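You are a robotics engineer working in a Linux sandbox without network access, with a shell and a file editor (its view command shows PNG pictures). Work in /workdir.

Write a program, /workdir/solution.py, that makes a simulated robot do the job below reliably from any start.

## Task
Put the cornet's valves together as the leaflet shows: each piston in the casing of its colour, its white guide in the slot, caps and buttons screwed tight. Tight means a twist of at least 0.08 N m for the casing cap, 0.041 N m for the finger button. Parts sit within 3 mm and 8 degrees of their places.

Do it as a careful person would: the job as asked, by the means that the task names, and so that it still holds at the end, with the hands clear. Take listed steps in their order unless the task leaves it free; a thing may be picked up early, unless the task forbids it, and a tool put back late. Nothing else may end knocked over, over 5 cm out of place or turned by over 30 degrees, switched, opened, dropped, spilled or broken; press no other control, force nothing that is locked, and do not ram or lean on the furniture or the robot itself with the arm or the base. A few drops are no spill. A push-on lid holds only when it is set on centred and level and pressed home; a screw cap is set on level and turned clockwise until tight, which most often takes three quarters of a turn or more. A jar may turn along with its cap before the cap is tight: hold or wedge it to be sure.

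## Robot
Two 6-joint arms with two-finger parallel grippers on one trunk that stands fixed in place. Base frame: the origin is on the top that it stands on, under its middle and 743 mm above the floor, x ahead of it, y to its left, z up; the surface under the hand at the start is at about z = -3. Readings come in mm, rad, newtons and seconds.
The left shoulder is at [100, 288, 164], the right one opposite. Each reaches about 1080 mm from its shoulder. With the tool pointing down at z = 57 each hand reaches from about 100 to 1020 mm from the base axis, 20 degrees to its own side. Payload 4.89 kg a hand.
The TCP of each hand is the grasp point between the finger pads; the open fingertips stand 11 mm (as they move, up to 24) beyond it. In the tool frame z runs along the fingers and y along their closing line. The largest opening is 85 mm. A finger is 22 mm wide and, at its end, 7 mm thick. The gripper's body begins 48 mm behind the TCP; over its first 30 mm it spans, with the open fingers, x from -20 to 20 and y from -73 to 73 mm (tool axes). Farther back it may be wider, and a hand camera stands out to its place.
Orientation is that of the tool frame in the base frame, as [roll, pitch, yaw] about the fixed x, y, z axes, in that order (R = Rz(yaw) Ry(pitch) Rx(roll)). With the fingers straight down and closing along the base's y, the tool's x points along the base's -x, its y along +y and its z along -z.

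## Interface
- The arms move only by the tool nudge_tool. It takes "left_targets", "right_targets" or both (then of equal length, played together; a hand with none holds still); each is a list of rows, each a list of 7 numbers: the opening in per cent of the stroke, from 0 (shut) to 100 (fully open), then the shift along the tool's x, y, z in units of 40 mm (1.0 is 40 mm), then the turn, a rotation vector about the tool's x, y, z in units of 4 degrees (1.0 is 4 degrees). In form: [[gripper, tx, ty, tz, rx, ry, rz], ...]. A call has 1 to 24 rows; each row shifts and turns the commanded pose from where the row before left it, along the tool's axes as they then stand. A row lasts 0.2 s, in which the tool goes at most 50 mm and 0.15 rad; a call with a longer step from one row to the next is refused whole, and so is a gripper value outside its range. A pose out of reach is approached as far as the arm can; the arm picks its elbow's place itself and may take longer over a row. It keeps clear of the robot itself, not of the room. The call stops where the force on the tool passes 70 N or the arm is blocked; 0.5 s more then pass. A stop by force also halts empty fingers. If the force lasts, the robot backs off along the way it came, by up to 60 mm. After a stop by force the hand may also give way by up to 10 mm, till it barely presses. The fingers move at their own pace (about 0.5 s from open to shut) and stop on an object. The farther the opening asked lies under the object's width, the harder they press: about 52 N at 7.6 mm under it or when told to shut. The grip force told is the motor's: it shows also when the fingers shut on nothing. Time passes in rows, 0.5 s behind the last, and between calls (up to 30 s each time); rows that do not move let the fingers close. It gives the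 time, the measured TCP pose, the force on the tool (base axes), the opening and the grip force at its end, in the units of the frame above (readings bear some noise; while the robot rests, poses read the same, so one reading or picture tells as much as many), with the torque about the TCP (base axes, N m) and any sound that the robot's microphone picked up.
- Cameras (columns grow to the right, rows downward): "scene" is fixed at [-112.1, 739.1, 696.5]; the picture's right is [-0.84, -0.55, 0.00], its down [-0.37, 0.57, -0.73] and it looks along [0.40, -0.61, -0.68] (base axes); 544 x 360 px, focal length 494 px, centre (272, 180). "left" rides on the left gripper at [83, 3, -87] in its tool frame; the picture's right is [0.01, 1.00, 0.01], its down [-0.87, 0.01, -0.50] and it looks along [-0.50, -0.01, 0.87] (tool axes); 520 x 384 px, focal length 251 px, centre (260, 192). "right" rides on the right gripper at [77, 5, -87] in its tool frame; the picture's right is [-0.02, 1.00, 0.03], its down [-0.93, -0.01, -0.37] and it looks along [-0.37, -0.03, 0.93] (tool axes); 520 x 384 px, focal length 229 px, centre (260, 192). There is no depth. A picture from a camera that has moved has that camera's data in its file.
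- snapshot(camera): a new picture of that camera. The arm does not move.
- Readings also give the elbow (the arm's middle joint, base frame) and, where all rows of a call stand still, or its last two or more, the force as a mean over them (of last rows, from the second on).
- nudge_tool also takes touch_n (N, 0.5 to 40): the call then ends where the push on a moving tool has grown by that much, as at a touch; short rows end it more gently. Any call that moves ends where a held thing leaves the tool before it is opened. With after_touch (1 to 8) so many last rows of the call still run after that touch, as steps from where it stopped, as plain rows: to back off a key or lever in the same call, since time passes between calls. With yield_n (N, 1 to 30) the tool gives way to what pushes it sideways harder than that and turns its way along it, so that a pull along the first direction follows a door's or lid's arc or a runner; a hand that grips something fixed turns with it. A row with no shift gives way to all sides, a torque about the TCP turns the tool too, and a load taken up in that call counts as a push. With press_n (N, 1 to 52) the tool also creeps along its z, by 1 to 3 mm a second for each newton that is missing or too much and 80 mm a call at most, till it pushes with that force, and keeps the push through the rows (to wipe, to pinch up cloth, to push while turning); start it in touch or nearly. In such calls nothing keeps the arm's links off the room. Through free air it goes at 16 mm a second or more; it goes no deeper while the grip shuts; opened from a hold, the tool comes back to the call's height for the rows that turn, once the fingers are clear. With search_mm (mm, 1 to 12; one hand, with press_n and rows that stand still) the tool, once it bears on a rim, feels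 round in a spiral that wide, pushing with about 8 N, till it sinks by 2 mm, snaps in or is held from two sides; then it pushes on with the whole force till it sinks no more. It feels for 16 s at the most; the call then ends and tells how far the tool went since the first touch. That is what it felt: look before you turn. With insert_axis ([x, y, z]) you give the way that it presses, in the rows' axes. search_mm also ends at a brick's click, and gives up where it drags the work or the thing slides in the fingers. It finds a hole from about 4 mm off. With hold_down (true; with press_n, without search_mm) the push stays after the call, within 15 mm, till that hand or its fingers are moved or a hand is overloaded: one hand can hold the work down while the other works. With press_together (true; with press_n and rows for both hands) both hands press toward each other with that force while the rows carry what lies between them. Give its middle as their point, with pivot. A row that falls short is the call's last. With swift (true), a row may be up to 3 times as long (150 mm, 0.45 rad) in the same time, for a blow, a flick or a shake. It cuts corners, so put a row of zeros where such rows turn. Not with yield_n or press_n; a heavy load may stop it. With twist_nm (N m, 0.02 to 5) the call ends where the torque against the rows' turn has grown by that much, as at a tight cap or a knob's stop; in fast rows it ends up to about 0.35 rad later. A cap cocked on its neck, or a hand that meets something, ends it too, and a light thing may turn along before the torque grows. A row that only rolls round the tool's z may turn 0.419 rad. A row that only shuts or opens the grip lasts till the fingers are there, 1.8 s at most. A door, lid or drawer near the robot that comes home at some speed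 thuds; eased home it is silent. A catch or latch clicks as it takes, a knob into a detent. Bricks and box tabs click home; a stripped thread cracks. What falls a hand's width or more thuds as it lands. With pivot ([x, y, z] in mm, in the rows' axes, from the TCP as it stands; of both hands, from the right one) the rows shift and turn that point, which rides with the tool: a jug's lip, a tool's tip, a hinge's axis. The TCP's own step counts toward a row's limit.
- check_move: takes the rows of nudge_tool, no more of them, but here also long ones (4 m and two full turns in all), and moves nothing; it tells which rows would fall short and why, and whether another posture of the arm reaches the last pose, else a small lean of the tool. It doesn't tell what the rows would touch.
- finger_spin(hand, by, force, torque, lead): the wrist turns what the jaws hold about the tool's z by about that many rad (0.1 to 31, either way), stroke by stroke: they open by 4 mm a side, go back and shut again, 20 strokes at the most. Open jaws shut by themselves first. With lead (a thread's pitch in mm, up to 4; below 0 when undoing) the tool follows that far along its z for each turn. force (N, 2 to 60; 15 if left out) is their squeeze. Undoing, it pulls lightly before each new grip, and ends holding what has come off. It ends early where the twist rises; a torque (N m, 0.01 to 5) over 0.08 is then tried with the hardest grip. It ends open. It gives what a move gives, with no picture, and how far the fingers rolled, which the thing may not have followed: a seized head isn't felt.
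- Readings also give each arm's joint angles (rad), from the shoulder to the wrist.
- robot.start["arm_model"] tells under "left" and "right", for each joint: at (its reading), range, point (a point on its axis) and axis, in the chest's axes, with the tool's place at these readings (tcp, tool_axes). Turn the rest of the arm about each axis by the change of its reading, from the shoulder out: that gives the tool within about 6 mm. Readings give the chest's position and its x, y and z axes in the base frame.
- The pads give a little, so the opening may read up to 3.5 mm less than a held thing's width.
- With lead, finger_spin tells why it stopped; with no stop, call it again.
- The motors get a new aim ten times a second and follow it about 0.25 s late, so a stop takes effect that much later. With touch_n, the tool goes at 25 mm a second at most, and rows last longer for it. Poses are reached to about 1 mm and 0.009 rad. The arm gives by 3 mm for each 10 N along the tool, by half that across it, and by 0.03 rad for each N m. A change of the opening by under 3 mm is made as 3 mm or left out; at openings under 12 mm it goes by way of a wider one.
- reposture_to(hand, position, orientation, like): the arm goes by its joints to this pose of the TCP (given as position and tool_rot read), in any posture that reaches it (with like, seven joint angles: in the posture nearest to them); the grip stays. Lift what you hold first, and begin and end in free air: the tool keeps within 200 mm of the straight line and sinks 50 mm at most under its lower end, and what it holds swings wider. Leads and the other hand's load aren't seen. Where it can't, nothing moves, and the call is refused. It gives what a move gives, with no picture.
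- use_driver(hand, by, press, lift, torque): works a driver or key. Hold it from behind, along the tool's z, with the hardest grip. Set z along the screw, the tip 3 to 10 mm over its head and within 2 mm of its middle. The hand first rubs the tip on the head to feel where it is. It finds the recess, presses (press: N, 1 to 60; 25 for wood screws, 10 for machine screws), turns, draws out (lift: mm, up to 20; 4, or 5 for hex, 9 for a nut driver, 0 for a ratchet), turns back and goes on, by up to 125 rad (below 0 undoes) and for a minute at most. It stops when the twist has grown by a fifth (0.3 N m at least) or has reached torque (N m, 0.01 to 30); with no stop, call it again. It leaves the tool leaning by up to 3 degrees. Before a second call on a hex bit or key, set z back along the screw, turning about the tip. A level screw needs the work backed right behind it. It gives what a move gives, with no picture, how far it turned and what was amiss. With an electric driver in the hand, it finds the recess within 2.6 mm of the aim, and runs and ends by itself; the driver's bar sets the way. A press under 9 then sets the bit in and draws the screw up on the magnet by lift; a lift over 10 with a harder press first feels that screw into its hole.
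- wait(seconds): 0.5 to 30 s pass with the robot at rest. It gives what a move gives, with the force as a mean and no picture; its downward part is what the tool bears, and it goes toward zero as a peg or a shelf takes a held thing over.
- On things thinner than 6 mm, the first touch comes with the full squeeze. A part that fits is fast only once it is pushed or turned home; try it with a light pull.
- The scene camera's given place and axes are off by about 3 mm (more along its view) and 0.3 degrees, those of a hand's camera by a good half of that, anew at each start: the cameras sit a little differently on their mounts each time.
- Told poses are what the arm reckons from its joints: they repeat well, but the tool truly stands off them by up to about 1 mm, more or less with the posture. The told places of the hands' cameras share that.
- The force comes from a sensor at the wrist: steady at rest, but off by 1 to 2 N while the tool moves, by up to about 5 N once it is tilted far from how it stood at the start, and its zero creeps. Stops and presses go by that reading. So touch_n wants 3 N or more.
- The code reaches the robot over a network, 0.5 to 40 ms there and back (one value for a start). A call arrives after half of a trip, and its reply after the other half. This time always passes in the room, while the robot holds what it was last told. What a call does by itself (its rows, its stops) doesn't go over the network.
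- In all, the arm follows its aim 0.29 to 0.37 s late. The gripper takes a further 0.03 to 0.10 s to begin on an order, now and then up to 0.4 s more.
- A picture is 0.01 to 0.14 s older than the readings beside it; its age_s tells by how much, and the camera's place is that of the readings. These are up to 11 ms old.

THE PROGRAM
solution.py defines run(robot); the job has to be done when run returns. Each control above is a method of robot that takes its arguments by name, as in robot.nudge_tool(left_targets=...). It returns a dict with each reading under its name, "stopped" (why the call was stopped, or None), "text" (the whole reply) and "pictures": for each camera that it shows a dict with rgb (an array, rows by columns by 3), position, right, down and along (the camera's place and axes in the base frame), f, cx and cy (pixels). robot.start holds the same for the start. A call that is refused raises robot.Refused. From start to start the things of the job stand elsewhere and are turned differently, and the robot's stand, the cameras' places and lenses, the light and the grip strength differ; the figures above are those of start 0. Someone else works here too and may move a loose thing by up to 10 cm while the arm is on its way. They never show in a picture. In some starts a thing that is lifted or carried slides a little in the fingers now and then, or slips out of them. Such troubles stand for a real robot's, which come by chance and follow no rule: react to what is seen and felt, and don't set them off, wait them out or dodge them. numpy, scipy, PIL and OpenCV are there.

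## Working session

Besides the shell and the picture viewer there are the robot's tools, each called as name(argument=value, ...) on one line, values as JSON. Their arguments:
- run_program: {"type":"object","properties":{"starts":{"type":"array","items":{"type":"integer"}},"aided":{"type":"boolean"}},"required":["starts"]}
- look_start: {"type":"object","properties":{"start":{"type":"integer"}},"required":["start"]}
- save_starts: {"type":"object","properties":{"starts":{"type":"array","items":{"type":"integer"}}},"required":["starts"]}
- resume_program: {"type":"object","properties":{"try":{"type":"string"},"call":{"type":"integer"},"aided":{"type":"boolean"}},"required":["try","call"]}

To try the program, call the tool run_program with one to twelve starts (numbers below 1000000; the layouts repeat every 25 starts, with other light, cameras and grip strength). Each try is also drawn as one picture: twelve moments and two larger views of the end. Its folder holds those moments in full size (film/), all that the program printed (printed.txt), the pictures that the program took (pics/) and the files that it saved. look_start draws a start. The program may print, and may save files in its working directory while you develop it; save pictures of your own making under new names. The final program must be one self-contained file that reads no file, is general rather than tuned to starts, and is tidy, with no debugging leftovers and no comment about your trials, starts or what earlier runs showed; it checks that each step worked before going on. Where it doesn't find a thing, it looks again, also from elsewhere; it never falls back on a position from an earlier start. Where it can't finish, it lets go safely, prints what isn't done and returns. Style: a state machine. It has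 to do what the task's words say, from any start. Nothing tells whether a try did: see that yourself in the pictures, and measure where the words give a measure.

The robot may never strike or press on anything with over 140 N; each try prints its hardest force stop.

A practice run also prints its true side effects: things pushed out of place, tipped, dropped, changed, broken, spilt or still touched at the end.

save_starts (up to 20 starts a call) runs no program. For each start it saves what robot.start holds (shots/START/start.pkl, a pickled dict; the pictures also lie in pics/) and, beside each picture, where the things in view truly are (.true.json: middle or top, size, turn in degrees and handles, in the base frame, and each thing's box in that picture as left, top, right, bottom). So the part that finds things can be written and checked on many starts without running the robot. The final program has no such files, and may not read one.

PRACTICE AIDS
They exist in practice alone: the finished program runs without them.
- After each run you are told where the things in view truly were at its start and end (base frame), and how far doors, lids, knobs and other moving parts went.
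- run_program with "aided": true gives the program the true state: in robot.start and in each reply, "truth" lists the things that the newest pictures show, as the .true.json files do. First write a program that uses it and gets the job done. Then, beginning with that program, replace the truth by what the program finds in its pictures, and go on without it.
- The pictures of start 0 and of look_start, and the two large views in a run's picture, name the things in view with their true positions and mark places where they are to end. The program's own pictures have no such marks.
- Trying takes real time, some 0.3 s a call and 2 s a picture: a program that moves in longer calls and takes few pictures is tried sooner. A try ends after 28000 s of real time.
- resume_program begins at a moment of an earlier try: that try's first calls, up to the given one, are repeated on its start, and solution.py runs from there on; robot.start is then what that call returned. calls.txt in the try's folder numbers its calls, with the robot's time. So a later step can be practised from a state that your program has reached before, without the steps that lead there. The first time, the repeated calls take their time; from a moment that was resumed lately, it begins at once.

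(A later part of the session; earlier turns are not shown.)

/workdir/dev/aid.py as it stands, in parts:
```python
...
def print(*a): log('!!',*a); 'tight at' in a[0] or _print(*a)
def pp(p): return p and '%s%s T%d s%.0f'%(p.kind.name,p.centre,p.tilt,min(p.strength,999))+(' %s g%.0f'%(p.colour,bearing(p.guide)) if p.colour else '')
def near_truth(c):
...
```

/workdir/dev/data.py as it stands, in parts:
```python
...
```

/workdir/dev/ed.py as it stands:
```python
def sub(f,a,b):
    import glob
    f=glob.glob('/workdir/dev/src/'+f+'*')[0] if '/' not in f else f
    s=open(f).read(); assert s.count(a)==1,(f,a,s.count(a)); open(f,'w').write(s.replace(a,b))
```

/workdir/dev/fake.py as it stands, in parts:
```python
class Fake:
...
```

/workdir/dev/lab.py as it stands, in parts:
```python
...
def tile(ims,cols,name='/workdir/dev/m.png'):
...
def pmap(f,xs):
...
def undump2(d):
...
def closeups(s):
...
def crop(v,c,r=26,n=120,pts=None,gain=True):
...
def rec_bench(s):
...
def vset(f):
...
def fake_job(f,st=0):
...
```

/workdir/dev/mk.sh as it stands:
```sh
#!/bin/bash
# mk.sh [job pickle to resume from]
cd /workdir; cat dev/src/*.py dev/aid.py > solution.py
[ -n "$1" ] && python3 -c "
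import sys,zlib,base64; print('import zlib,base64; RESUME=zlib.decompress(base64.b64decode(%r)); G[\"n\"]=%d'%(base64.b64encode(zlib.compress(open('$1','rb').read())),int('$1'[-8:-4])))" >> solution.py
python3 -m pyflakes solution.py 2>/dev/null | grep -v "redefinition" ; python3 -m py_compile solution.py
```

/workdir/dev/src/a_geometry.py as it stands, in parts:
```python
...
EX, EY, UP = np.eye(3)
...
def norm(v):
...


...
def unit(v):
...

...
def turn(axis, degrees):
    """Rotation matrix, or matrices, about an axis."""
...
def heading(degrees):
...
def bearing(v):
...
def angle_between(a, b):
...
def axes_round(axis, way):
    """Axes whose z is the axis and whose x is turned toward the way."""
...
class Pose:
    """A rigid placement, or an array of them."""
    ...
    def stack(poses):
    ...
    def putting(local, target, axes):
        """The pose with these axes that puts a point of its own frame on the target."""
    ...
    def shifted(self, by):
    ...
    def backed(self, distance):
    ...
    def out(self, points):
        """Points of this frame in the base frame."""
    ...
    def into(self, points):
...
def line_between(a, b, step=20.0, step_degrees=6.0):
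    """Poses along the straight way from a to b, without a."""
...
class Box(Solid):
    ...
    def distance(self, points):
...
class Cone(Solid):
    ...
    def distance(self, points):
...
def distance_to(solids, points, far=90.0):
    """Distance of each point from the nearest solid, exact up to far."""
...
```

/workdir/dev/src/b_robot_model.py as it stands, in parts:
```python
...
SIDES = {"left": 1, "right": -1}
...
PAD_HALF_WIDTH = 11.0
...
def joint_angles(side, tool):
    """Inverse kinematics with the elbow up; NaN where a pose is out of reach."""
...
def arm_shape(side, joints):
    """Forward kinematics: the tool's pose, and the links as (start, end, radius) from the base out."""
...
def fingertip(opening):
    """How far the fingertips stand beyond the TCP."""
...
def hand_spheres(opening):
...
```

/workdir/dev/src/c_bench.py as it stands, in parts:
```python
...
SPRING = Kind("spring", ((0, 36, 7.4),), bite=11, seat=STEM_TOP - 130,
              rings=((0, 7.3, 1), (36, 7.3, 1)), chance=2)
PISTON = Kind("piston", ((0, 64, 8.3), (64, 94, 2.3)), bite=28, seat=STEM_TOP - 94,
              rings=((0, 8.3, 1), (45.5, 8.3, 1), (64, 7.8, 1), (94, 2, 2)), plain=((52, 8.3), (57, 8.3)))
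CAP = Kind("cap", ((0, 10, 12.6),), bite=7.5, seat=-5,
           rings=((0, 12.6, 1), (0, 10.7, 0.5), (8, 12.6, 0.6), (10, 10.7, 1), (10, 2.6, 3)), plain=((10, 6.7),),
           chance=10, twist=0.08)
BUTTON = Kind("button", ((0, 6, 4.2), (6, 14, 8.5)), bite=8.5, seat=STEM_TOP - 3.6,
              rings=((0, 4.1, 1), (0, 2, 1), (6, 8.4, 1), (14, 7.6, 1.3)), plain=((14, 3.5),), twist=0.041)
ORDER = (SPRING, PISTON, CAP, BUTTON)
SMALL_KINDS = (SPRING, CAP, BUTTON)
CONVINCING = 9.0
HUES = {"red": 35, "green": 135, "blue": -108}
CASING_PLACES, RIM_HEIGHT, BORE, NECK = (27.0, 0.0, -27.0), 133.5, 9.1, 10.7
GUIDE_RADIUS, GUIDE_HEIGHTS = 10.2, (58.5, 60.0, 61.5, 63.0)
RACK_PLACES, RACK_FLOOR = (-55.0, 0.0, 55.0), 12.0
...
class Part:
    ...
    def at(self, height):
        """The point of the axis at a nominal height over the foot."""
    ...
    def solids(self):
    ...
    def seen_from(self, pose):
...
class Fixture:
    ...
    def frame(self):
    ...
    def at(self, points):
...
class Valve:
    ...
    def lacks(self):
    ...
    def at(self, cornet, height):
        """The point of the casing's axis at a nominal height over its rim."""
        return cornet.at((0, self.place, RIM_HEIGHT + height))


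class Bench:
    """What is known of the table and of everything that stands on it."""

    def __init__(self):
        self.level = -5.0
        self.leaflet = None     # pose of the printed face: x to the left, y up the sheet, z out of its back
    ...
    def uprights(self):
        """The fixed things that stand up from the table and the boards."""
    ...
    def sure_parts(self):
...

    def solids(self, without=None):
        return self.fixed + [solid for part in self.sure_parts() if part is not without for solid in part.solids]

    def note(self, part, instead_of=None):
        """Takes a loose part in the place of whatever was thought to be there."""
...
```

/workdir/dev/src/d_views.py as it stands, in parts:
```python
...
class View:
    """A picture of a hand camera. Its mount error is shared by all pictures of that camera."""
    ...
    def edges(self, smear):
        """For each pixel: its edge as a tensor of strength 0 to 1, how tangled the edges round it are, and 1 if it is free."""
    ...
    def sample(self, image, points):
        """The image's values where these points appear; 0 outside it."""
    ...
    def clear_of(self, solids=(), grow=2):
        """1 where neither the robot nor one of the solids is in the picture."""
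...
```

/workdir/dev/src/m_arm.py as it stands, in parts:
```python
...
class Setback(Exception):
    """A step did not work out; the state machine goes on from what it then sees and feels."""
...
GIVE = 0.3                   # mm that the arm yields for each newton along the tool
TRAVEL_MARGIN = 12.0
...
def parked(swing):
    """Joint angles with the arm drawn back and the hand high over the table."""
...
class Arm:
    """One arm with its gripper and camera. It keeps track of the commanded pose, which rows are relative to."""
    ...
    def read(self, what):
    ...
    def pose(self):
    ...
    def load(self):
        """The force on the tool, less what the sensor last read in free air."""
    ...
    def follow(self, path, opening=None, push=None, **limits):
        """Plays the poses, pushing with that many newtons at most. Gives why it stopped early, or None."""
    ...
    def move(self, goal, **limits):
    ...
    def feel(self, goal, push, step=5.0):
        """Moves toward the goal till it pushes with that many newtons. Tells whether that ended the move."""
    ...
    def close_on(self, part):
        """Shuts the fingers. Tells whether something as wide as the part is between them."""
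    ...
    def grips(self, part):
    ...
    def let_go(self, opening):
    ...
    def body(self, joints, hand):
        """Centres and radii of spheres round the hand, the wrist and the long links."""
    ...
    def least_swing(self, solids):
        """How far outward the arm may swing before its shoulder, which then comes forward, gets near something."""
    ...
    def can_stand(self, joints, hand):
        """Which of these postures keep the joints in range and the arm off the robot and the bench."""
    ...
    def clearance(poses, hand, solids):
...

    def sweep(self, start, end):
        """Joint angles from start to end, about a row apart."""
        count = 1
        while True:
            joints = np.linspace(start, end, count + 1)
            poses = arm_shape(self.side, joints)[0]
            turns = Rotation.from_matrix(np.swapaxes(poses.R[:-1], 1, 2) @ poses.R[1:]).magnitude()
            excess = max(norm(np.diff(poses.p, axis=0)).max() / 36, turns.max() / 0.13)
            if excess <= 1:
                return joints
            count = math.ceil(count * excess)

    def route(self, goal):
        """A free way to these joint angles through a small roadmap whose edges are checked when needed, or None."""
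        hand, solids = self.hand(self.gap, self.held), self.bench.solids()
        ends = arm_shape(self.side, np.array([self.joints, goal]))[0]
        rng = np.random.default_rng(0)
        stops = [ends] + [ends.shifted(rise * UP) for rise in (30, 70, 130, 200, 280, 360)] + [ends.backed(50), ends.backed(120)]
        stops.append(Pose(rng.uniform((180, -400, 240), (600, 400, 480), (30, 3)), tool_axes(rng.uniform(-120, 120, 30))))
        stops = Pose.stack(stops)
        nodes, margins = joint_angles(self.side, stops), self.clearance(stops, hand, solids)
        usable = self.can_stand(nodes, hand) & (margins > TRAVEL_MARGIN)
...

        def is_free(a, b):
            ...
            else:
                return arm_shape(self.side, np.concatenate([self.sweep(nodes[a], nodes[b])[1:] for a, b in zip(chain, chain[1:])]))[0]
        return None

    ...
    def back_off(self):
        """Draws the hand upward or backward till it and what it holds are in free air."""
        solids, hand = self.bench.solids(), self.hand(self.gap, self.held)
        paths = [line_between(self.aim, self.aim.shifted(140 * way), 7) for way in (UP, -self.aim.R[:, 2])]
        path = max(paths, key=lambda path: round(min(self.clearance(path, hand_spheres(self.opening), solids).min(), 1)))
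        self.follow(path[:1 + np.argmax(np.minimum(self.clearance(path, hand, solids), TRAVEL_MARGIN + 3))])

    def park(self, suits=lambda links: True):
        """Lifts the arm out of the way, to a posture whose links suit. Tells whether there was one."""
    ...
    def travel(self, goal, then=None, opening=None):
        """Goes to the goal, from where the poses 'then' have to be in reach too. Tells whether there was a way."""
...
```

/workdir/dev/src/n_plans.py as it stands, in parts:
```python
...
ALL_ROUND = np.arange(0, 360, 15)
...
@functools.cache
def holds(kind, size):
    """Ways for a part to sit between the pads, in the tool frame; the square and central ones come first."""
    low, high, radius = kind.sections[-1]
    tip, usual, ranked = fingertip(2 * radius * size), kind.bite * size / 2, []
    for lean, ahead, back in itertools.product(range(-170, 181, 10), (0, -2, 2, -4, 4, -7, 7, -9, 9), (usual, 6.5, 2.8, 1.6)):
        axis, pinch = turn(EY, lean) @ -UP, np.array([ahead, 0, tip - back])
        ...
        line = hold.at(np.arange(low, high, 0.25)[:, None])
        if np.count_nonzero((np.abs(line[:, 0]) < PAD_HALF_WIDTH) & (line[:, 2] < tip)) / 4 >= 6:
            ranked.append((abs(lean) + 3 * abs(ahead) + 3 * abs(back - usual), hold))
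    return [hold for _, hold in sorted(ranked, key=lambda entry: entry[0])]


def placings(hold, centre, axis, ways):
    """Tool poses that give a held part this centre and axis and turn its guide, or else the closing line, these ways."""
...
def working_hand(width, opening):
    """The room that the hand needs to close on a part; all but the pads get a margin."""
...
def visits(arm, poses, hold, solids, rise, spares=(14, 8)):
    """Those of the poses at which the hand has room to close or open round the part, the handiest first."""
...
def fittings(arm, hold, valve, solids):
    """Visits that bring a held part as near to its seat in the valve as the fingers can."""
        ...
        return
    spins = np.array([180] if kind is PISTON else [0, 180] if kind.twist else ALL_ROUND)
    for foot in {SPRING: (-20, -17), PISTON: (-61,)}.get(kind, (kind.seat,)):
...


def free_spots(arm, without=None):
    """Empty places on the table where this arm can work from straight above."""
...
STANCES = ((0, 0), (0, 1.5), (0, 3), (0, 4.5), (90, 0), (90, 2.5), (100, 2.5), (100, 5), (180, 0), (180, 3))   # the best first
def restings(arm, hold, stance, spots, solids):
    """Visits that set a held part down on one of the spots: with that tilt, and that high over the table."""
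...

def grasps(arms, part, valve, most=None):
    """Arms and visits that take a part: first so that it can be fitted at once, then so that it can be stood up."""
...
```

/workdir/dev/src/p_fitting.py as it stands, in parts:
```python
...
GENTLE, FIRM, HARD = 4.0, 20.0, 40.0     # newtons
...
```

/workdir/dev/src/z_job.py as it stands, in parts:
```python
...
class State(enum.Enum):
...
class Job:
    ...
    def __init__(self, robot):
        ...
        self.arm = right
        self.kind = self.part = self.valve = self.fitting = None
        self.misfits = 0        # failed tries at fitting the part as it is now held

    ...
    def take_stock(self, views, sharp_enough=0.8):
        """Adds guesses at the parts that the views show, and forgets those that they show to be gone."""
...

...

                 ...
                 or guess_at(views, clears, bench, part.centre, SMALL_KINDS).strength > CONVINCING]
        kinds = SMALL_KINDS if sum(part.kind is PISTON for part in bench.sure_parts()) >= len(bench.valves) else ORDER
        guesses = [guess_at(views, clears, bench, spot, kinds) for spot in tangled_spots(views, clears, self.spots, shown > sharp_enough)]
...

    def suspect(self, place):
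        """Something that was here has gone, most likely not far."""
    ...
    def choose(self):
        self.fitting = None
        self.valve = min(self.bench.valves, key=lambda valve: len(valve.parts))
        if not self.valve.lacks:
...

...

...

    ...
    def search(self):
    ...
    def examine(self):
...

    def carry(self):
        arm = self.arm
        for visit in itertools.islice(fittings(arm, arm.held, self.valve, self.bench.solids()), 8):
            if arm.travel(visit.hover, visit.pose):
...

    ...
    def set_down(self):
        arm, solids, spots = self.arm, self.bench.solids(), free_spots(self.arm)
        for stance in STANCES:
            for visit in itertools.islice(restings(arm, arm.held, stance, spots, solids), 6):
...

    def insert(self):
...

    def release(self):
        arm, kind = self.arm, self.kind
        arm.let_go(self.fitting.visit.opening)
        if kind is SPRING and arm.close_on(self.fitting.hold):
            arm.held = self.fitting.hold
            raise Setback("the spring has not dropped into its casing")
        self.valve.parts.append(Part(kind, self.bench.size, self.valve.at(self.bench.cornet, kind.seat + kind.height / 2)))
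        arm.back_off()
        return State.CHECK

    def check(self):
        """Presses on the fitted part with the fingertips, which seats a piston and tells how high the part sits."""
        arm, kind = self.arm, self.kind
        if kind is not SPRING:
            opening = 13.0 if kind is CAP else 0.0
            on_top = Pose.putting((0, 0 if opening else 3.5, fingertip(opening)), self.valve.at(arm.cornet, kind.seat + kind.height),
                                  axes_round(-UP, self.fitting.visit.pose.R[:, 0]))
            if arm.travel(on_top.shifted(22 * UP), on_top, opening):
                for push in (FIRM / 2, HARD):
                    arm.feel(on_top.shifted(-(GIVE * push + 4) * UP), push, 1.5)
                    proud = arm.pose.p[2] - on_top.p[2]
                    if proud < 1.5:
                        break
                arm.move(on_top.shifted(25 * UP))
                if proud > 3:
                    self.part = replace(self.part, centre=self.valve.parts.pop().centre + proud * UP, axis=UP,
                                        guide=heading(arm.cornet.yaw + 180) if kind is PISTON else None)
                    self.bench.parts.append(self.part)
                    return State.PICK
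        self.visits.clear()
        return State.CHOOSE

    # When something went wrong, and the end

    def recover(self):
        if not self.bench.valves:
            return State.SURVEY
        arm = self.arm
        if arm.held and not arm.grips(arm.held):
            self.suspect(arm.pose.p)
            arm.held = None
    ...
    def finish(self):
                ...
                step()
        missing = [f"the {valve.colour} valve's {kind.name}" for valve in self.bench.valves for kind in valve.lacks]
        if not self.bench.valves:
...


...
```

save_starts(starts=[46,71,96,49,74,99])

```text
shots/46: start.pkl, pics/000_scene.true.json, pics/000_right.true.json, pics/000_left.true.json
shots/71: start.pkl, pics/000_scene.true.json, pics/000_right.true.json, pics/000_left.true.json
shots/96: start.pkl, pics/000_scene.true.json, pics/000_right.true.json, pics/000_left.true.json
shots/49: start.pkl, pics/000_scene.true.json, pics/000_right.true.json, pics/000_left.true.json
shots/74: start.pkl, pics/000_scene.true.json, pics/000_right.true.json, pics/000_left.true.json
shots/99: start.pkl, pics/000_scene.true.json, pics/000_right.true.json, pics/000_left.true.json
```

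```bash
cd /workdir && python3 - <<'E'
import json,glob
for s in (21,46,71,96,24,49,74,99):
    T={}
    for f in glob.glob(f'shots/{s}/pics/*.true.json'):
        d=json.load(open(f)); d=d if isinstance(d,list) else d.get('things',d)
        for t in d:
            if t['name'].split()[-1] in('spring','cap','button'): T[t['name'].split()[-1][0],tuple(int(x) for x in t['centre'])]=t.get('tilt')
    print(s,' '.join(f'{k[0]}{k[1]}'+(f'T{v}' if v else '') for k,v in sorted(T.items())))
E
cat > dev/t_v.py <<'E'
exec(open('dev/lab.py').read())
ims=[]
for s,c in((21,(256,-210,0)),(24,(233,-52,11))):
    b,d=closeups(s); c=np.array(c,float); b=rec_bench(s); print(s,b.cornet.frame.into(c)/b.size,b.cornet.origin,b.cornet.yaw,b.size,b.cornet.frame.into(b.tray.origin))
    x,vs=min(d['parts'],key=lambda e:norm(e[0]['centre']-c))
    ims+=[crop(undump2(v),c,75,300) for v in (vs*2)[:3]]
tile(ims,3)
E
OMP_NUM_THREADS=1 python3 dev/t_v.py
```

```text
21 b(347, -389, 1) c(331, 35, -2) c(445, -264, -2) s(383, 57, 11)
46 c(126, -288, -2) c(331, 35, -2) c(445, -264, -2) s(200, 325, 19) s(225, 370, 11) s(383, 57, 11)
71 b(347, -389, 1) c(331, 35, -2) c(445, -264, -2) s(383, 58, 11)
96 c(331, 35, -2) c(445, -264, -2) s(200, 325, 19) s(383, 58, 11)
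24 b(152, -242, 0) b(333, -346, 0) c(188, -184, 3)T27 c(397, -46, -2) c(418, -185, -2) s(394, 300, 11)
49 c(188, -184, 3)T27
74 b(152, -242, 0) b(333, -346, 0) c(188, -184, 3)T27 c(397, -46, -2) c(418, -185, -2) s(340, -36, 11) s(394, 300, 11)
99 b(152, -242, 0) b(333, -346, 0) c(188, -184, 3)T27 c(398, -46, -2) c(418, -185, -2) s(394, 300, 11)
21 [  16.72 -191.95    6.77] [233.91 -16.54  -6.84] 1.537937014337281 1.0105935293812836 [  41.47 -290.74    0.  ]
24 [ 14.76 -87.05  17.77] [216.41  34.3   -6.69] 1.2611646482936592 0.9954163849342558 [  41.51 -289.33    0.  ]
```

View /workdir/dev/m.png

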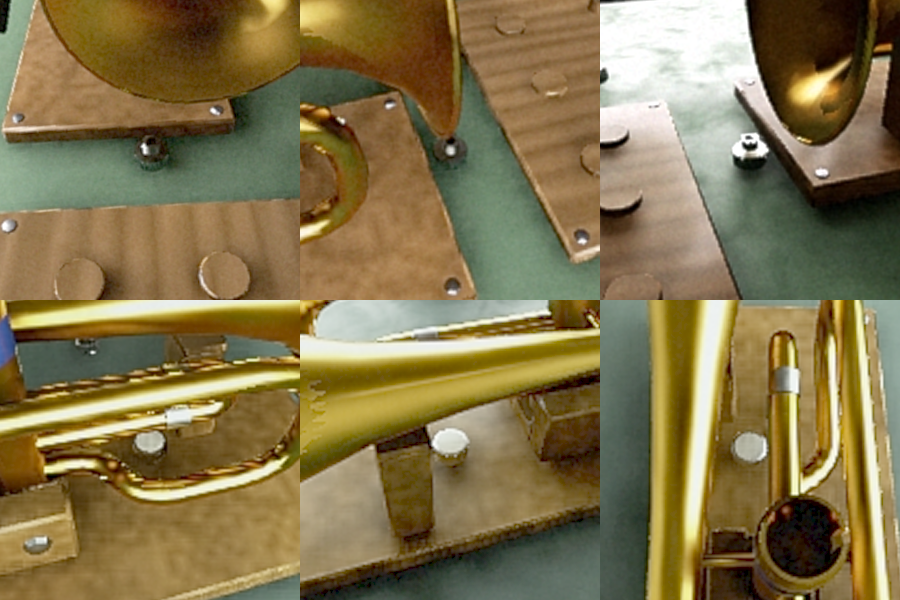

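```bash
cd /workdir && cat > dev/t_v.py <<'E'
exec(open('dev/lab.py').read()); exec(open('dev/fake.py').read())
s,c=24,(233,-52,11)
b=rec_bench(s); r=Fake(0); rd=dict(r.start); L,R=[Arm(r,rd,b,n) for n in SIDES]; L.other,R.other=R,L; L.cornet=R.cornet=b.cornet
for a in (L,R): a.aim=arm_shape(a.side,parked(.3))[0]
p=min(b.parts,key=lambda p:norm(p.centre-c)); b.parts=[p]; so=b.solids(p); print('leaflet',b.leaflet.p,b.leaflet.R[:,1],'least swing',L.least_swing(so),R.least_swing(so))
hand=working_hand(p.width,p.width+8)
for lean in (40,50,60,70,80,-40,-50,-60,-70):
  H=[h for h in holds(BUTTON,b.size) if norm(h.axis-turn(EY,lean)@-UP)<.01]; ok={}
  for h in H:
    P=placings(h,p.centre,UP,heading(np.arange(0,360,5))); cl=Arm.clearance(P,hand,so)
    for q in P[cl>1]: ok[int(round(bearing(q.R[:,2])))]=q
  for y,q in sorted(ok.items()):
    o=''
    for a in(L,R):
        j=joint_angles(a.side,Pose.stack([q])); g=a.body(j,hand)
        o+=' %s %s %s bench%s'%(a.name[0],a.can_stand(j,hand)[0],j[0],[int((distance_to(so,c_,80.)-r_).min()) for c_,r_ in g[1:]] if np.isfinite(j).all() else '')
    print(lean,y,o)
E
OMP_NUM_THREADS=1 python3 dev/t_v.py
```

```text
leaflet [531.35  22.17 122.32] [0.5  0.05 0.87] least swing -1.9899999999999989 -1.9899999999999989
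-70 -155  l False [0.5  0.61 1.91 1.5  0.72 0.43] bench[-1, 21] r False [0.65 0.74 1.6  1.13 1.37 0.08] bench[-1, 22]
```

```bash
cd /workdir && cat > dev/t_v.py <<'E'
exec(open('dev/lab.py').read()); exec(open('dev/fake.py').read())
s,c=24,(233,-52,11)
b=rec_bench(s); r=Fake(0); rd=dict(r.start); L,R=[Arm(r,rd,b,n) for n in SIDES]; L.other,R.other=R,L; L.cornet=R.cornet=b.cornet
for a in (L,R): a.aim=arm_shape(a.side,parked(.3))[0]
p=min(b.parts,key=lambda p:norm(p.centre-c)); b.parts=[p]; so=b.solids(p)
hand=working_hand(p.width,p.width+8)
for lean in (30,40,50,60,70,80,-30,-40,-50,-60,-70,-80):
  H=[h for h in holds(BUTTON,b.size) if norm(h.axis-turn(EY,lean)@-UP)<.01]; best=[]
  for h in H:
    P=placings(h,p.centre,UP,heading(np.arange(0,360,5))); cl=Arm.clearance(P,hand,so); i=np.argmax(cl); best.append((cl[i],P[i],h))
  cl,q,h=max(best,key=lambda x:x[0]); d=np.array([x.distance(q.out(hand[:,:3]))-hand[:,3] for x in so]); k=np.argsort(d.min(1))[:3]
  o=''
  for a in(L,R):
        j=joint_angles(a.side,Pose.stack([q])); g=a.body(j,hand)
        o+=' %s %s bench%s'%(a.name[0],a.can_stand(j,hand)[0],[int((distance_to(so,c_,80.)-r_).min()) for c_,r_ in g[1:]] if np.isfinite(j).all() else '')
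  print(lean,'%.1f yaw %d'%(cl,bearing(q.R[:,2])),o,[(round(float(d[i].min()),1),b.cornet.frame.into(so[i].hull.mean(0)).round().tolist(),hand[np.argmin(d[i])].round().tolist()) for i in k])
E
OMP_NUM_THREADS=1 python3 dev/t_v.py
```

```text
30 -11.2 yaw -165  l True bench[30, 22] r True bench[30, 22] [(-11.2, [34.0, -119.0, 48.0], [-7.0, 33.0, -23.0, 10.0]), (-10.7, [35.0, -35.0, 93.0], [-7.0, -50.0, -55.0, 10.0]), (-6.3, [35.0, -90.0, 93.0], [-13.0, 15.0, -50.0, 9.0])]
40 -4.0 yaw -160  l True bench[30, 22] r True bench[30, 22] [(-4.0, [-0.0, -0.0, 6.0], [11.0, 8.0, 25.0, 0.0]), (-3.7, [34.0, -119.0, 48.0], [-7.0, 33.0, -23.0, 10.0]), (-3.1, [35.0, -35.0, 93.0], [-7.0, -50.0, -55.0, 10.0])]
50 -0.7 yaw -155  l True bench[30, 22] r True bench[30, 22] [(-0.7, [-0.0, -0.0, 6.0], [11.0, 8.0, 25.0, 0.0]), (-0.1, [35.0, -35.0, 93.0], [-7.0, -50.0, -55.0, 10.0]), (0.6, [34.0, -119.0, 48.0], [-5.0, 21.0, 13.0, 6.0])]
60 -6.6 yaw -170  l True bench[24, 22] r True bench[24, 22] [(-6.6, [83.0, -36.0, -197.0], [80.0, -10.0, -101.0, 28.0]), (-6.5, [34.0, -119.0, 48.0], [-7.0, 33.0, -23.0, 10.0]), (3.2, [-12.0, -70.0, 39.0], [-11.0, -20.0, 24.0, 0.0])]
70 -31.5 yaw -60  l False bench[-44, -29] r False bench[0, 22] [(-31.5, [83.0, -36.0, -197.0], [80.0, -10.0, -101.0, 28.0]), (-30.6, [0.0, 0.0, 81.0], [0.0, 24.0, -70.0, 24.0]), (-28.7, [-36.0, 0.0, 72.0], [0.0, 0.0, -108.0, 43.0])]
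80 -55.6 yaw -90  l False bench[-74, -59] r False bench[-32, 22] [(-55.6, [83.0, -36.0, -197.0], [80.0, -10.0, -101.0, 28.0]), (-32.5, [-0.0, 27.0, 81.0], [0.0, 0.0, -108.0, 43.0]), (-31.8, [17.0, 73.0, 40.0], [0.0, 0.0, -135.0, 43.0])]
-30 -11.2 yaw -165  l True bench[30, 22] r True bench[30, 22] [(-11.2, [34.0, -119.0, 48.0], [7.0, -33.0, -23.0, 10.0]), (-10.7, [35.0, -35.0, 93.0], [7.0, 50.0, -55.0, 10.0]), (-6.3, [35.0, -90.0, 93.0], [13.0, -15.0, -50.0, 9.0])]
-40 -4.0 yaw -160  l True bench[30, 22] r True bench[30, 22] [(-4.0, [-0.0, -0.0, 6.0], [-11.0, 8.0, 25.0, 0.0]), (-3.7, [34.0, -119.0, 48.0], [7.0, -33.0, -23.0, 10.0]), (-3.1, [35.0, -35.0, 93.0], [7.0, 50.0, -55.0, 10.0])]
-50 -0.7 yaw -155  l True bench[30, 22] r True bench[30, 22] [(-0.7, [-0.0, -0.0, 6.0], [-11.0, 8.0, 25.0, 0.0]), (-0.1, [35.0, -35.0, 93.0], [7.0, 50.0, -55.0, 10.0]), (0.6, [34.0, -119.0, 48.0], [5.0, -21.0, 13.0, 6.0])]
-60 0.2 yaw -155  l True bench[30, 22] r True bench[30, 22] [(0.2, [-0.0, -0.0, 6.0], [-11.0, 8.0, 25.0, 0.0]), (0.3, [0.0, 0.0, 24.0], [-7.0, 37.0, -24.0, 10.0]), (0.9, [34.0, -119.0, 48.0], [5.0, -21.0, 13.0, 6.0])]
-70 1.4 yaw -155  l False bench[-1, 21] r False bench[-1, 22] [(1.4, [34.0, -119.0, 48.0], [5.0, -21.0, 13.0, 6.0]), (1.6, [0.0, 0.0, 24.0], [-7.0, 37.0, -24.0, 10.0]), (1.7, [-0.0, -0.0, 6.0], [-11.0, 8.0, 25.0, 0.0])]
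-80 -10.7 yaw 170  l False bench[-52, -42] r False bench[-37, 8] [(-10.7, [83.0, -36.0, -197.0], [-41.0, -5.0, -98.0, 21.0]), (-9.3, [34.0, -119.0, 48.0], [8.0, -22.0, -19.0, 9.0]), (3.2, [-0.0, -0.0, 6.0], [-13.0, 16.0, -19.0, 9.0])]
```

```bash
cd /workdir && python3 - <<'E'
import sys; sys.path.insert(0,'dev')
from ed import sub
sub('n_','''def holds(kind, size):
    """Ways for a part to sit between the pads, in the tool frame; the square and central ones come first."""''','''def holds(kind, size, least_bite=6.0):
    """Ways for a part to sit between the pads, in the tool frame; the square and central ones come first."""''')
sub('n_','(usual, 6.5, 2.8, 1.6)','(usual, 6.5, 2.8, 1.6, 0.8, 0)')
sub('n_','''        if np.count_nonzero((np.abs(line[:, 0]) < PAD_HALF_WIDTH) & (line[:, 2] < tip)) / 4 >= 6:
            ranked.append((abs(lean) + 3 * abs(ahead) + 3 * abs(back - usual), hold))
''','''        bite = np.count_nonzero((np.abs(line[:, 0]) < PAD_HALF_WIDTH) & (line[:, 2] < tip)) / 4
        if bite >= least_bite:
            ranked.append((abs(lean) + 3 * abs(ahead) + 3 * abs(back - usual) - 20 * min(bite, 6), hold))
''')
s=open('dev/src/n_plans.py').read(); a=s.index('def grasps')
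s=s[:a]+'''def grasps(arms, part, valve, most=None, cramped=False):
    """Arms and visits that take a part: first so that it can be fitted at once, then so that it can be stood up."""
    solids = arms[0].bench.solids(part)
    if cramped:
        ways, spins, spares, rise = holds(part.kind, part.size, 3.5), np.arange(0, 360, 5), (5,), 25
    else:
        ways, spins, spares, rise = holds(part.kind, part.size)[:most], ALL_ROUND, (8,) if part.kind is PISTON else (14, 8), 45
    closings = turn(part.axis, spins) @ unit(np.cross(part.axis, UP) + 1e-6 * EY)
    rise, takes = max(rise, 0.9 * part.kind.height * part.size * part.axis[2]), []
    for hold, arm in itertools.product(ways, arms):
        for number, visit in enumerate(visits(arm, placings(hold, part.centre, part.axis, closings), hold, solids, rise, spares)):
            if number == 0:
                takes.append((arm, hold, visit))
            fits = any(fittings(arm, part.seen_from(visit.pose), valve, solids))
            if fits:
                yield arm, visit
            if part.guide is None and (not fits or number == 2):
                break
    spots = {arm: free_spots(arm, part) for arm in arms}
    for stance, (arm, hold, visit) in itertools.product(STANCES, takes):
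        if any(restings(arm, hold, stance, spots[arm], solids)):
            yield arm, visit
    if not cramped and not most:
        yield from grasps(arms, part, valve, cramped=True)
'''; open('dev/src/n_plans.py','w').write(s)
sub('m_','''    def sweep(self, start, end):
        """Joint angles from start to end, about a row apart."""''','''    def sweep(self, start, end, pace=1.0):
        """Joint angles from start to end, a row apart at that share of the full speed."""''')
sub('m_','turns.max() / 0.13)\n','turns.max() / 0.13) / pace\n')
sub('m_','''        stops = Pose.stack(stops)
''','''        for back in np.linspace(15, 110, 24):
            lean = Rotation.from_rotvec(rng.normal(0, 0.003 * back, 3)).as_matrix()
            stops.append(Pose(ends.backed(back).p + rng.normal(0, 0.1 * back, 3), ends.R @ lean))
        stops = Pose.stack(stops)
''')
sub('m_','''                return arm_shape(self.side, np.concatenate([self.sweep(nodes[a], nodes[b])[1:] for a, b in zip(chain, chain[1:])]))[0]
''','''                legs = [self.sweep(nodes[a], nodes[b], np.clip(margins[[a, b]].min() / 8, 0.3, 1)) for a, b in zip(chain, chain[1:])]
                return arm_shape(self.side, np.concatenate([leg[1:] for leg in legs]))[0]
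''')
sub('m_','''        paths = [line_between(self.aim, self.aim.shifted(140 * way), 7) for way in (UP, -self.aim.R[:, 2])]
        path = max(paths, key=lambda path: round(min(self.clearance(path, hand_spheres(self.opening), solids).min(), 1)))
        self.follow(path[:1 + np.argmax(np.minimum(self.clearance(path, hand, solids), TRAVEL_MARGIN + 3))])
''','''
        def worth(path):
            grazing = np.minimum.accumulate(np.minimum(self.clearance(path, hand_spheres(self.opening), solids) + 1, 0))
            room = np.minimum(self.clearance(path, hand, solids), TRAVEL_MARGIN + 3)
            return room + 20 * grazing + 20 * self.can_stand(joint_angles(self.side, path), hand)

        paths = [line_between(self.aim, self.aim.shifted(140 * way), 7) for way in (UP, -self.aim.R[:, 2])]
        path = max(paths, key=lambda path: worth(path).max())
        self.follow(path[:1 + np.argmax(worth(path))])
''')
E
cat > dev/t_v.py <<'E'
exec(open('dev/lab.py').read()); exec(open('dev/fake.py').read())
def one(x):
    s,c=x
    b=rec_bench(s); r=Fake(0); rd=dict(r.start); L,R=[Arm(r,rd,b,n) for n in SIDES]; L.other,R.other=R,L; L.cornet=R.cornet=b.cornet
    for a in (L,R): a.aim=arm_shape(a.side,parked(.3))[0]
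    b.valves=[Valve(y,c) for y,c in zip(CASING_PLACES,HUES)]
    p=min(b.parts,key=lambda p:norm(p.centre-c)); b.parts=[p]; so=b.solids(p); t0=time.time()
    for a,vi in itertools.islice(grasps((R,L),p,b.valves[0]),8):
        h=p.seen_from(vi.pose); a.readings[a.name+'_finger_gap']=vi.opening; a.other.aim=arm_shape(a.other.side,parked(-.3))[0]; a.aim=arm_shape(a.side,parked(.3))[0]; t1=time.time()
        path=a.route(joint_angles(a.side,vi.hover))
        print(s,'%ds'%(t1-t0),a.name,'lean%d pitch%d yaw%d'%(180.5-h.tilt,angle_between(vi.pose.R[:,2],-UP)+.5,bearing(vi.pose.R[:,2])),(h.at(BUTTON.height-BUTTON.bite/2)-fingertip(h.width)*UP)[::2].round(1),vi.hover.p-vi.pose.p,next(st for st in STANCES if any(restings(a,h,st,free_spots(a,p),so))),'route',path and (len(path),a.clearance(path,hand_spheres(vi.opening),b.solids())[-8:]),'%.1fs'%(time.time()-t1))
pmap(one,[(21,(256,-210,0)),(24,(233,-52,11))])
E
OMP_NUM_THREADS=1 python3 dev/t_v.py
```

```text
21 25s left lean130 pitch50 yaw85 [-9.  -0.8] [ -1.67 -19.08  16.07] (100, 2.5) route (31, array([18.09, 12.86, 19.  , 19.  , 19.  , 19.  , 16.68, 12.95])) 0.3s
21 25s left lean130 pitch50 yaw85 [-7.  0.] [ -1.67 -19.08  16.07] (100, 2.5) route (31, array([18.53, 14.67, 19.  , 19.  , 19.  , 19.  , 15.66, 12.34])) 0.3s
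21 25s left lean130 pitch50 yaw85 [-9.  0.] [ -1.67 -19.08  16.07] (100, 2.5) route (31, array([18.48, 13.46, 19.  , 19.  , 19.  , 19.  , 17.19, 13.44])) 0.3s
21 26s left lean130 pitch50 yaw85 [-9.  -2.8] [ -1.67 -19.08  16.07] (100, 5) route (27, array([19.  , 19.  , 19.  , 11.05, 13.04, 13.63, 12.77, 11.78])) 0.3s
21 26s left lean130 pitch50 yaw85 [-9.  -1.6] [ -1.67 -19.08  16.07] (100, 5) route (27, array([19.  , 19.  , 19.  , 11.72, 13.75, 14.42, 13.63, 12.47])) 0.3s
21 26s left lean130 pitch50 yaw85 [-9.  -0.8] [ -1.67 -19.08  16.07] (100, 2.5) route (31, array([18.09, 12.86, 19.  , 19.  , 19.  , 19.  , 16.68, 12.95])) 0.3s
21 26s left lean140 pitch40 yaw90 [ 7.  -0.8] [  0.   -16.07  19.15] (100, 5) route (30, array([19.  , 19.  , 19.  , 19.  , 19.  , 19.  , 19.  , 10.41])) 0.3s
21 27s left lean130 pitch50 yaw85 [-7.  0.] [ -1.67 -19.08  16.07] (100, 2.5) route (31, array([18.53, 14.67, 19.  , 19.  , 19.  , 19.  , 15.66, 12.34])) 0.3s
24 32s right lean60 pitch60 yaw-155 [-4.  -0.8] [19.62  9.15 12.5 ] (0, 0) route (20, array([19.  , 19.  , 19.  , 19.  , 19.  , 19.  , 17.36,  7.91])) 0.1s
24 32s left lean60 pitch60 yaw-155 [-4.  -0.8] [19.62  9.15 12.5 ] (0, 0) route (26, array([19.  , 19.  , 19.  , 19.  , 14.51,  8.38, 14.3 ,  7.91])) 0.1s
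24 32s right lean60 pitch60 yaw-155 [-7.  -0.8] [19.62  9.15 12.5 ] (0, 0) route (20, array([19.  , 19.  , 19.  , 19.  , 19.  , 19.  , 16.77,  8.28])) 0.1s
24 32s left lean60 pitch60 yaw-155 [-7.  -0.8] [19.62  9.15 12.5 ] (0, 0) route (22, array([19.  , 19.  , 19.  , 19.  , 19.  , 18.13, 16.19,  8.28])) 0.1s
24 32s right lean60 pitch60 yaw-155 [-9.  -0.8] [19.62  9.15 12.5 ] (0, 0) route (21, array([19.  , 19.  , 19.  , 19.  , 19.  , 18.83, 11.92,  6.98])) 0.1s
24 32s left lean60 pitch60 yaw-155 [-9.  -0.8] [19.62  9.15 12.5 ] (0, 0) route (22, array([19.  , 19.  , 19.  , 19.  , 19.  , 16.18, 14.73,  6.98])) 0.1s
24 32s right lean60 pitch60 yaw-155 [-7.  0.] [19.62  9.15 12.5 ] (0, 0) route (20, array([19.  , 19.  , 19.  , 19.  , 19.  , 19.  , 17.17,  8.39])) 0.1s
24 33s left lean60 pitch60 yaw-155 [-7.  0.] [19.62  9.15 12.5 ] (0, 0) route (22, array([19.  , 19.  , 19.  , 19.  , 19.  , 18.21, 16.66,  8.39])) 0.1s
```

```bash
cd /workdir && python3 - <<'E'
import sys; sys.path.insert(0,'dev')
from ed import sub
s=open('dev/src/z_job.py').read(); a=s.index('    def release'); b=s.index('        missing = [')
s=s[:a]+'''    def release(self):
        arm = self.arm
        arm.let_go(self.fitting.visit.opening)
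        if self.kind is SPRING and arm.close_on(self.fitting.hold):
            arm.held = self.fitting.hold
            raise Setback("the spring has not dropped into its casing")
        self.valve.fill(self.bench.cornet)
        arm.back_off()
        return State.CHECK

    def check(self):
        """Makes sure that the part is in its seat, be it that it was put there or that it slipped over the valve."""
        kind, valve, fitting, self.fitting = self.kind, self.valve, self.fitting, None
        slipped = kind in valve.lacks
        if slipped:
            valve.fill(self.bench.cornet)
        if kind is SPRING:      # out of the fingers' reach in the casing; one that slipped is there if it is nowhere else
            for _ in range(3 * slipped):
                self.search()
            proud = -math.inf if slipped and self.bench.count(SPRING) > len(self.bench.valves) else 0
        else:
            proud = fitting.press_on_top(22 + 0.7 * kind.height * slipped)
        if proud < -4.2:
            self.suspect(valve.parts.pop().centre)
            raise Setback(f"the {kind.name} is not in the {valve.colour} valve")
        if proud > 3 or slipped and kind.twist:
            fitted = valve.parts.pop()
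            self.part = replace(fitted, centre=fitted.centre + (proud + 1) * UP)
            self.bench.note(self.part)
            return State.PICK
        self.visits.clear()
        return State.CHOOSE

    # When something went wrong, and the end

    def recover(self):
        if not self.bench.valves:
            return State.SURVEY
        arm = self.arm
        if arm.held and not arm.grips(arm.held):
            arm.held = None
            self.suspect(arm.pose.p)
            self.bench.note(replace(self.part, strength=CONVINCING, examined=False))     # it may have dropped back
        arm.back_off()
        if arm.held:
            return State.SET_DOWN if self.misfits > (self.kind is PISTON) else State.CARRY
        return State.CHECK if self.fitting else State.CHOOSE

    def finish(self):
        with contextlib.suppress(Setback):
            self.recover()
            if self.arm.held:
                self.set_down()
        for arm in self.arms:
            with contextlib.suppress(Setback):
                arm.park()
'''+s[b:]; open('dev/src/z_job.py','w').write(s)
sub('z_','''        self.fitting = None
        self.valve = min(''','''        self.valve = min(''')
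sub('z_','''    def carry(self):
        arm = self.arm
''','''    def carry(self):
        arm, self.fitting = self.arm, None
''')
sub('z_','''        arm, solids, spots = self.arm, self.bench.solids(), free_spots(self.arm)
''','''        arm, self.fitting = self.arm, None
        solids, spots = self.bench.solids(), free_spots(arm)
''')
sub('z_','SMALL_KINDS if sum(part.kind is PISTON for part in bench.sure_parts()) >= len(bench.valves) else ORDER','ORDER if bench.count(PISTON) < len(bench.valves) else SMALL_KINDS')
sub('c_','''    def solids(self, without=None):''','''    def count(self, kind):
        return sum(part.kind is kind for part in self.sure_parts())

    def solids(self, without=None):''')
sub('c_','''        return cornet.at((0, self.place, RIM_HEIGHT + height))
''','''        return cornet.at((0, self.place, RIM_HEIGHT + height))

    def fill(self, cornet):
        """Takes the next part to be in its seat."""
        kind = self.lacks[0]
        self.parts.append(Part(kind, cornet.size, self.at(cornet, kind.seat + kind.height / 2), colour=self.colour,
                               guide=heading(cornet.yaw + SLOT) if kind is PISTON else None))
''')
sub('c_','''GUIDE_RADIUS, GUIDE''','''SLOT = 180.0                # the way that the casings' slots face, from the cornet's x
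GUIDE_RADIUS, GUIDE''')
sub('n_','[180] if kind is PISTON','[SLOT] if kind is PISTON')
open('dev/src/p_fitting.py','a').write('''
    def press_on_top(self, clear):
        """Presses on the part with the fingertips, coming from that high. Gives by how much it stands proud of its seat."""
        arm, kind = self.arm, self.kind
        opening = 13.0 if kind is CAP else 0.0
        on_top = Pose.putting((0, 0 if opening else 3.5, fingertip(opening)), self.valve.at(arm.cornet, kind.seat + kind.height),
                              axes_round(-UP, self.visit.pose.R[:, 0]))
        if not arm.travel(on_top.shifted(clear * UP), on_top, opening):
            raise Setback(f"the fingertips do not get at the {self.valve.colour} valve's {kind.name}")
        for push in (FIRM / 2, HARD):
            arm.feel(on_top.shifted(-(GIVE * push + 4) * UP), push, 1.5)
            proud = arm.pose.p[2] - on_top.p[2]
            if proud < 1.5 or kind is not PISTON:
                break
        arm.move(arm.aim.shifted(25 * UP))
        return proud
''')
sub('dev/aid.py',"if p.colour else '')","if p.guide is not None else '')")
E
sed -n '/def take_stock/,/def read_piston/p' dev/src/z_job.py; grep -h "proud" runs/035_start3[23]/log.txt | head -20
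```

```text
    def take_stock(self, views, sharp_enough=0.8):
        """Adds guesses at the parts that the views show, and forgets those that they show to be gone."""
        if len(views) < 2:
            return
        bench = self.bench
        clears = [view.clear_of(bench.uprights()) for view in views]

        def sharpness(points):
            return sum(view.sample(clear, points) * np.minimum(220 / norm(points - view.camera.p), 1) ** 2 for view, clear in zip(views, clears))

        shown = sharpness(self.spots + 8 * UP)
        self.hope *= np.exp(-np.minimum(shown, 2))
        parts = [part for part in bench.parts if part.kind is PISTON or not part.strength or sharpness(part.centre) < 2.5
                 or guess_at(views, clears, bench, part.centre, SMALL_KINDS).strength > CONVINCING]
        kinds = ORDER if bench.count(PISTON) < len(bench.valves) else SMALL_KINDS
        guesses = [guess_at(views, clears, bench, spot, kinds) for spot in tangled_spots(views, clears, self.spots, shown > sharp_enough)]
        bench.parts = []
        for part in sorted(parts + [guess for guess in guesses if guess.strength > 2], key=lambda part: -part.credit):
            if not any(part.overlaps(other) for other in bench.parts):
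                bench.parts.append(part)

    def suspect(self, place):
        """Something that was here has gone, most likely not far."""
        self.hope += (self.hope > 0) * 2 / (1 + (norm((self.spots - place)[..., :2]) / 110) ** 4)

    # Finding the next part

    def choose(self):
        self.valve = min(self.bench.valves, key=lambda valve: len(valve.parts))
        if not self.valve.lacks:
            return State.FINISH
        self.kind = self.valve.lacks[0]

        def promise(part):
            if part.kind is self.kind:
                return part.strength
            return part.strength / 2 if not part.examined and part.strength < 28 and PISTON not in (part.kind, self.kind) else 0

        self.part = max(self.bench.parts, key=promise, default=None)
        if not self.part or promise(self.part) < (2 * CONVINCING if self.hope.max() > 1.2 else 6 - self.visits[State.SEARCH] / 5):
            return State.SEARCH
        arms = self.arms_near(self.part.centre)
        self.arm, _ = next(grasps(arms, self.part, self.valve, 12), (arms[0], None))
        return State.EXAMINE

    def arms_near(self, place):
        return sorted(self.arms, key=lambda arm: -arm.side * place[1])

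    def close_views(self, arm, place, radius, without=None):
        views = arm.look_around(place, radius, 4, without=without)
        return views if len(views) > 2 else views + arm.other.look_around(place, radius, 4 - len(views), without=without)

    def search(self):
        spot = self.spots.reshape(-1, 3)[np.argmax(blur(self.hope, 12) * self.hope ** 0.3)]
        views = self.close_views(self.arms_near(spot)[0], spot + 10 * UP, 25)
        self.hope[norm(self.spots - spot) < 45] *= 0.3
        self.take_stock(views)
        return State.CHOOSE

    def examine(self):
        bench, guess = self.bench, self.part
        views, part = [], replace(guess, strength=0)
        for arm in (self.arm, self.arm.other):
            views += self.close_views(arm, guess.at(62) if guess.kind is PISTON else guess.centre, 10, guess)
            if len(views) > 1 and guess.kind is PISTON:
                part = refine(views, guess, (2, 2, 1), 2 * bool(guess.tilt))
            elif len(views) > 1:
                part = recognise(views, bench, guess.centre, SMALL_KINDS)
            if not CONVINCING / 2 < part.strength < 2.2 * CONVINCING:
                break
        if part.strength < CONVINCING:
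            part = replace(guess, strength=0)
            if guess.credit > 2 * CONVINCING:
                self.suspect(guess.centre)
        self.part = replace(part.straightened(), examined=True)
        bench.note(self.part, guess)
        self.take_stock(views)
        if self.part.strength and part.kind is PISTON:
            self.part = self.read_piston(self.part, views)
            self.valve = next(valve for valve in bench.valves if valve.colour == self.part.colour)
        bench.note(self.part)
        return State.PICK if part.strength and part.kind is self.kind is self.valve.lacks[0] else State.CHOOSE

    def read_piston(self, piston, views):
293    proud -1.05 True [-0.2  1.4  2.2] 0.00
346    proud -0.97 True [0.5 0.5 1.5] 0.00
391    proud -1.37 True [-0.2 -0.5  1.2] 0.00
528    proud -0.64 True [-0.2 -0.3  0.8] 12.70
629    proud -0.94 True [0.6 0.1 0.2] 13.30
759    proud -0.96 True [-0.2 -0.6  0.6] 12.70
840    proud -2.19 True [-0.2 -0.6  1. ] 0.00
919    proud -2.16 True [0.5 0.5 1.1] 0.00
1147    proud -1.96 True [-0.1 -0.5  0.6] 0.00
273    proud -0.63 True [-0.2  0.5  1.8] 0.00
320    proud -0.73 True [-0.3  0.   1.6] 0.00
365    proud -0.83 True [ 0.5 -0.2  1.8] 0.00
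464    proud -0.70 True [ 0.3 -0.7  1.1] 13.70
596    proud -0.86 True [-0.5  0.8  0.5] 13.20
731    proud -0.96 True [-0.3  0.2 -0.3] 13.20
822    proud -2.07 True [ 0.2 -0.6  0.1] 0.00
957    proud -2.17 True [-0.7  0.   1. ] 0.00
1056    proud -1.91 True [-0.2 -0.2  0.5] 0.00
```

```bash
cd /workdir && python3 - <<'E'
import sys; sys.path.insert(0,'dev')
from ed import sub
sub('p_','if proud < 1.5 or kind is not PISTON:','if proud < 1.5:')
sub('z_','self.bench.parts[self.bench.parts.index(part)] = replace(part, strength=CONVINCING + 0.1)','self.bench.note(replace(part, strength=CONVINCING))       # others of its kind come first')
E
dev/mk.sh; cat > dev/t_smoke.py <<'E'
exec(open('dev/lab.py').read())
for f in sys.argv[1:]:
    j=fake_job(f); V,place,b=vset(f); j.close_views=lambda *a,**k:list(V)
    print(j.choose(),j.kind.name,j.part.centre); j.part=min(j.bench.parts,key=lambda p:norm(p.centre-place)); t0=time.time()
    if j.part.kind is PISTON:
        for a in j.arms: a.look_around=lambda *a,**k:[]
    print(j.examine(),j.part.kind.name,j.part.strength,'%.1fs'%(time.time()-t0),[(p.kind.name[0],int(min(p.strength,999)),p.examined) for p in j.bench.parts if p.credit>18]); print(j.search(),j.recover())
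E
OMP_NUM_THREADS=1 python3 dev/t_smoke.py runs/035_start35/views0{343,447,468}.pkl runs/035_start31/views0492.pkl runs/035_start34/views0800.pkl
```

```text
State.EXAMINE piston [311.55 293.97  52.67]
State.PICK piston 33.345068983882285 5.9s [('p', 25, True), ('c', 37, False), ('c', 36, False), ('b', 22, False), ('p', 33, True)]
State.CHOOSE State.CHOOSE
State.EXAMINE cap [ 531.  -334.    -2.6]
State.CHOOSE cap 0 6.3s [('c', 36, False), ('b', 22, False)]
State.CHOOSE State.CHOOSE
State.EXAMINE cap [ 281.  -420.    -2.6]
State.PICK cap 67.65973215253577 8.1s [('c', 42, False), ('b', 37, False), ('c', 67, True)]
State.CHOOSE State.CHOOSE
State.EXAMINE cap [ 224.   -188.      3.79]
State.PICK cap 57.79840424278227 8.1s [('b', 41, False), ('b', 35, False), ('c', 30, False), ('b', 26, False), ('c', 57, True)]
State.CHOOSE State.CHOOSE
State.EXAMINE button [ 381.   -116.      0.93]
State.PICK button 36.49012061537349 6.8s [('b', 36, True)]
State.CHOOSE State.CHOOSE
```

```bash
cd /workdir && cat > dev/t_v.py <<'E'
exec(open('dev/lab.py').read())
def one(x):
    f,c=x
    j=fake_job(f); V,place,b=vset(f); c=np.array(c,float); cl=[v.clear_of(b.uprights()) for v in V]; n=[round(float(v.sample(k,c)),1) for v,k in zip(V,cl)]
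    if sum(n)<1.5: return
    j.bench.parts=[]; j.take_stock(V)
    print(f[5:],int(norm(place-c)),n,[(i,p.kind.name,int(p.tilt),int(p.strength),int(norm(p.centre-c))) for i,p in enumerate(j.bench.parts) if norm(p.centre-c)<25],[int(p.strength) for p in j.bench.parts[:6]]); View.edges.cache_clear()
pmap(one,[(f,(483,-384,-3)) for f in sorted(glob.glob('runs/035_start35/views*.pkl'))[7:]]+[(f,(286,-201,9)) for f in sorted(glob.glob('runs/035_start34/views*.pkl'))])
E
OMP_NUM_THREADS=1 python3 dev/t_v.py | sort
```

```text
035_start34/views0800.pkl 127 [0.0, 1.0, 1.0, 1.0] [(1, 'button', 89, 9, 0)] [36, 9, 6, 4, 2]
035_start34/views1047.pkl 327 [0.0, 1.0, 0.0, 1.0] [] []
035_start34/views1124.pkl 296 [1.0, 0.0, 0.0, 1.0] [] []
035_start34/views1180.pkl 283 [0.0, 1.0, 0.0, 1.0] [] [2, 2]
035_start34/views1216.pkl 330 [0.0, 1.0, 1.0, 0.0] [] [2]
035_start34/views1293.pkl 507 [1.0, 1.0, 1.0, 0.0] [] [28, 9, 5, 5, 3, 3]
035_start35/views0447.pkl 69 [1.0, 1.0, 1.0, 1.0] [(0, 'cap', 178, 12, 0)] [12, 9, 9, 8, 2]
035_start35/views0468.pkl 205 [0.0, 1.0, 1.0, 0.0] [(3, 'cap', 0, 14, 0), (5, 'cap', 149, 3, 21)] [67, 42, 37, 14, 4, 3]
035_start35/views0603.pkl 224 [1.0, 0.0, 1.0, 0.0] [(3, 'cap', 2, 19, 1), (5, 'cap', 148, 3, 21)] [63, 38, 33, 19, 4, 3]
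035_start35/views1144.pkl 213 [0.0, 0.0, 1.0, 1.0] [(0, 'cap', 26, 7, 6)] [7, 5, 3]
```

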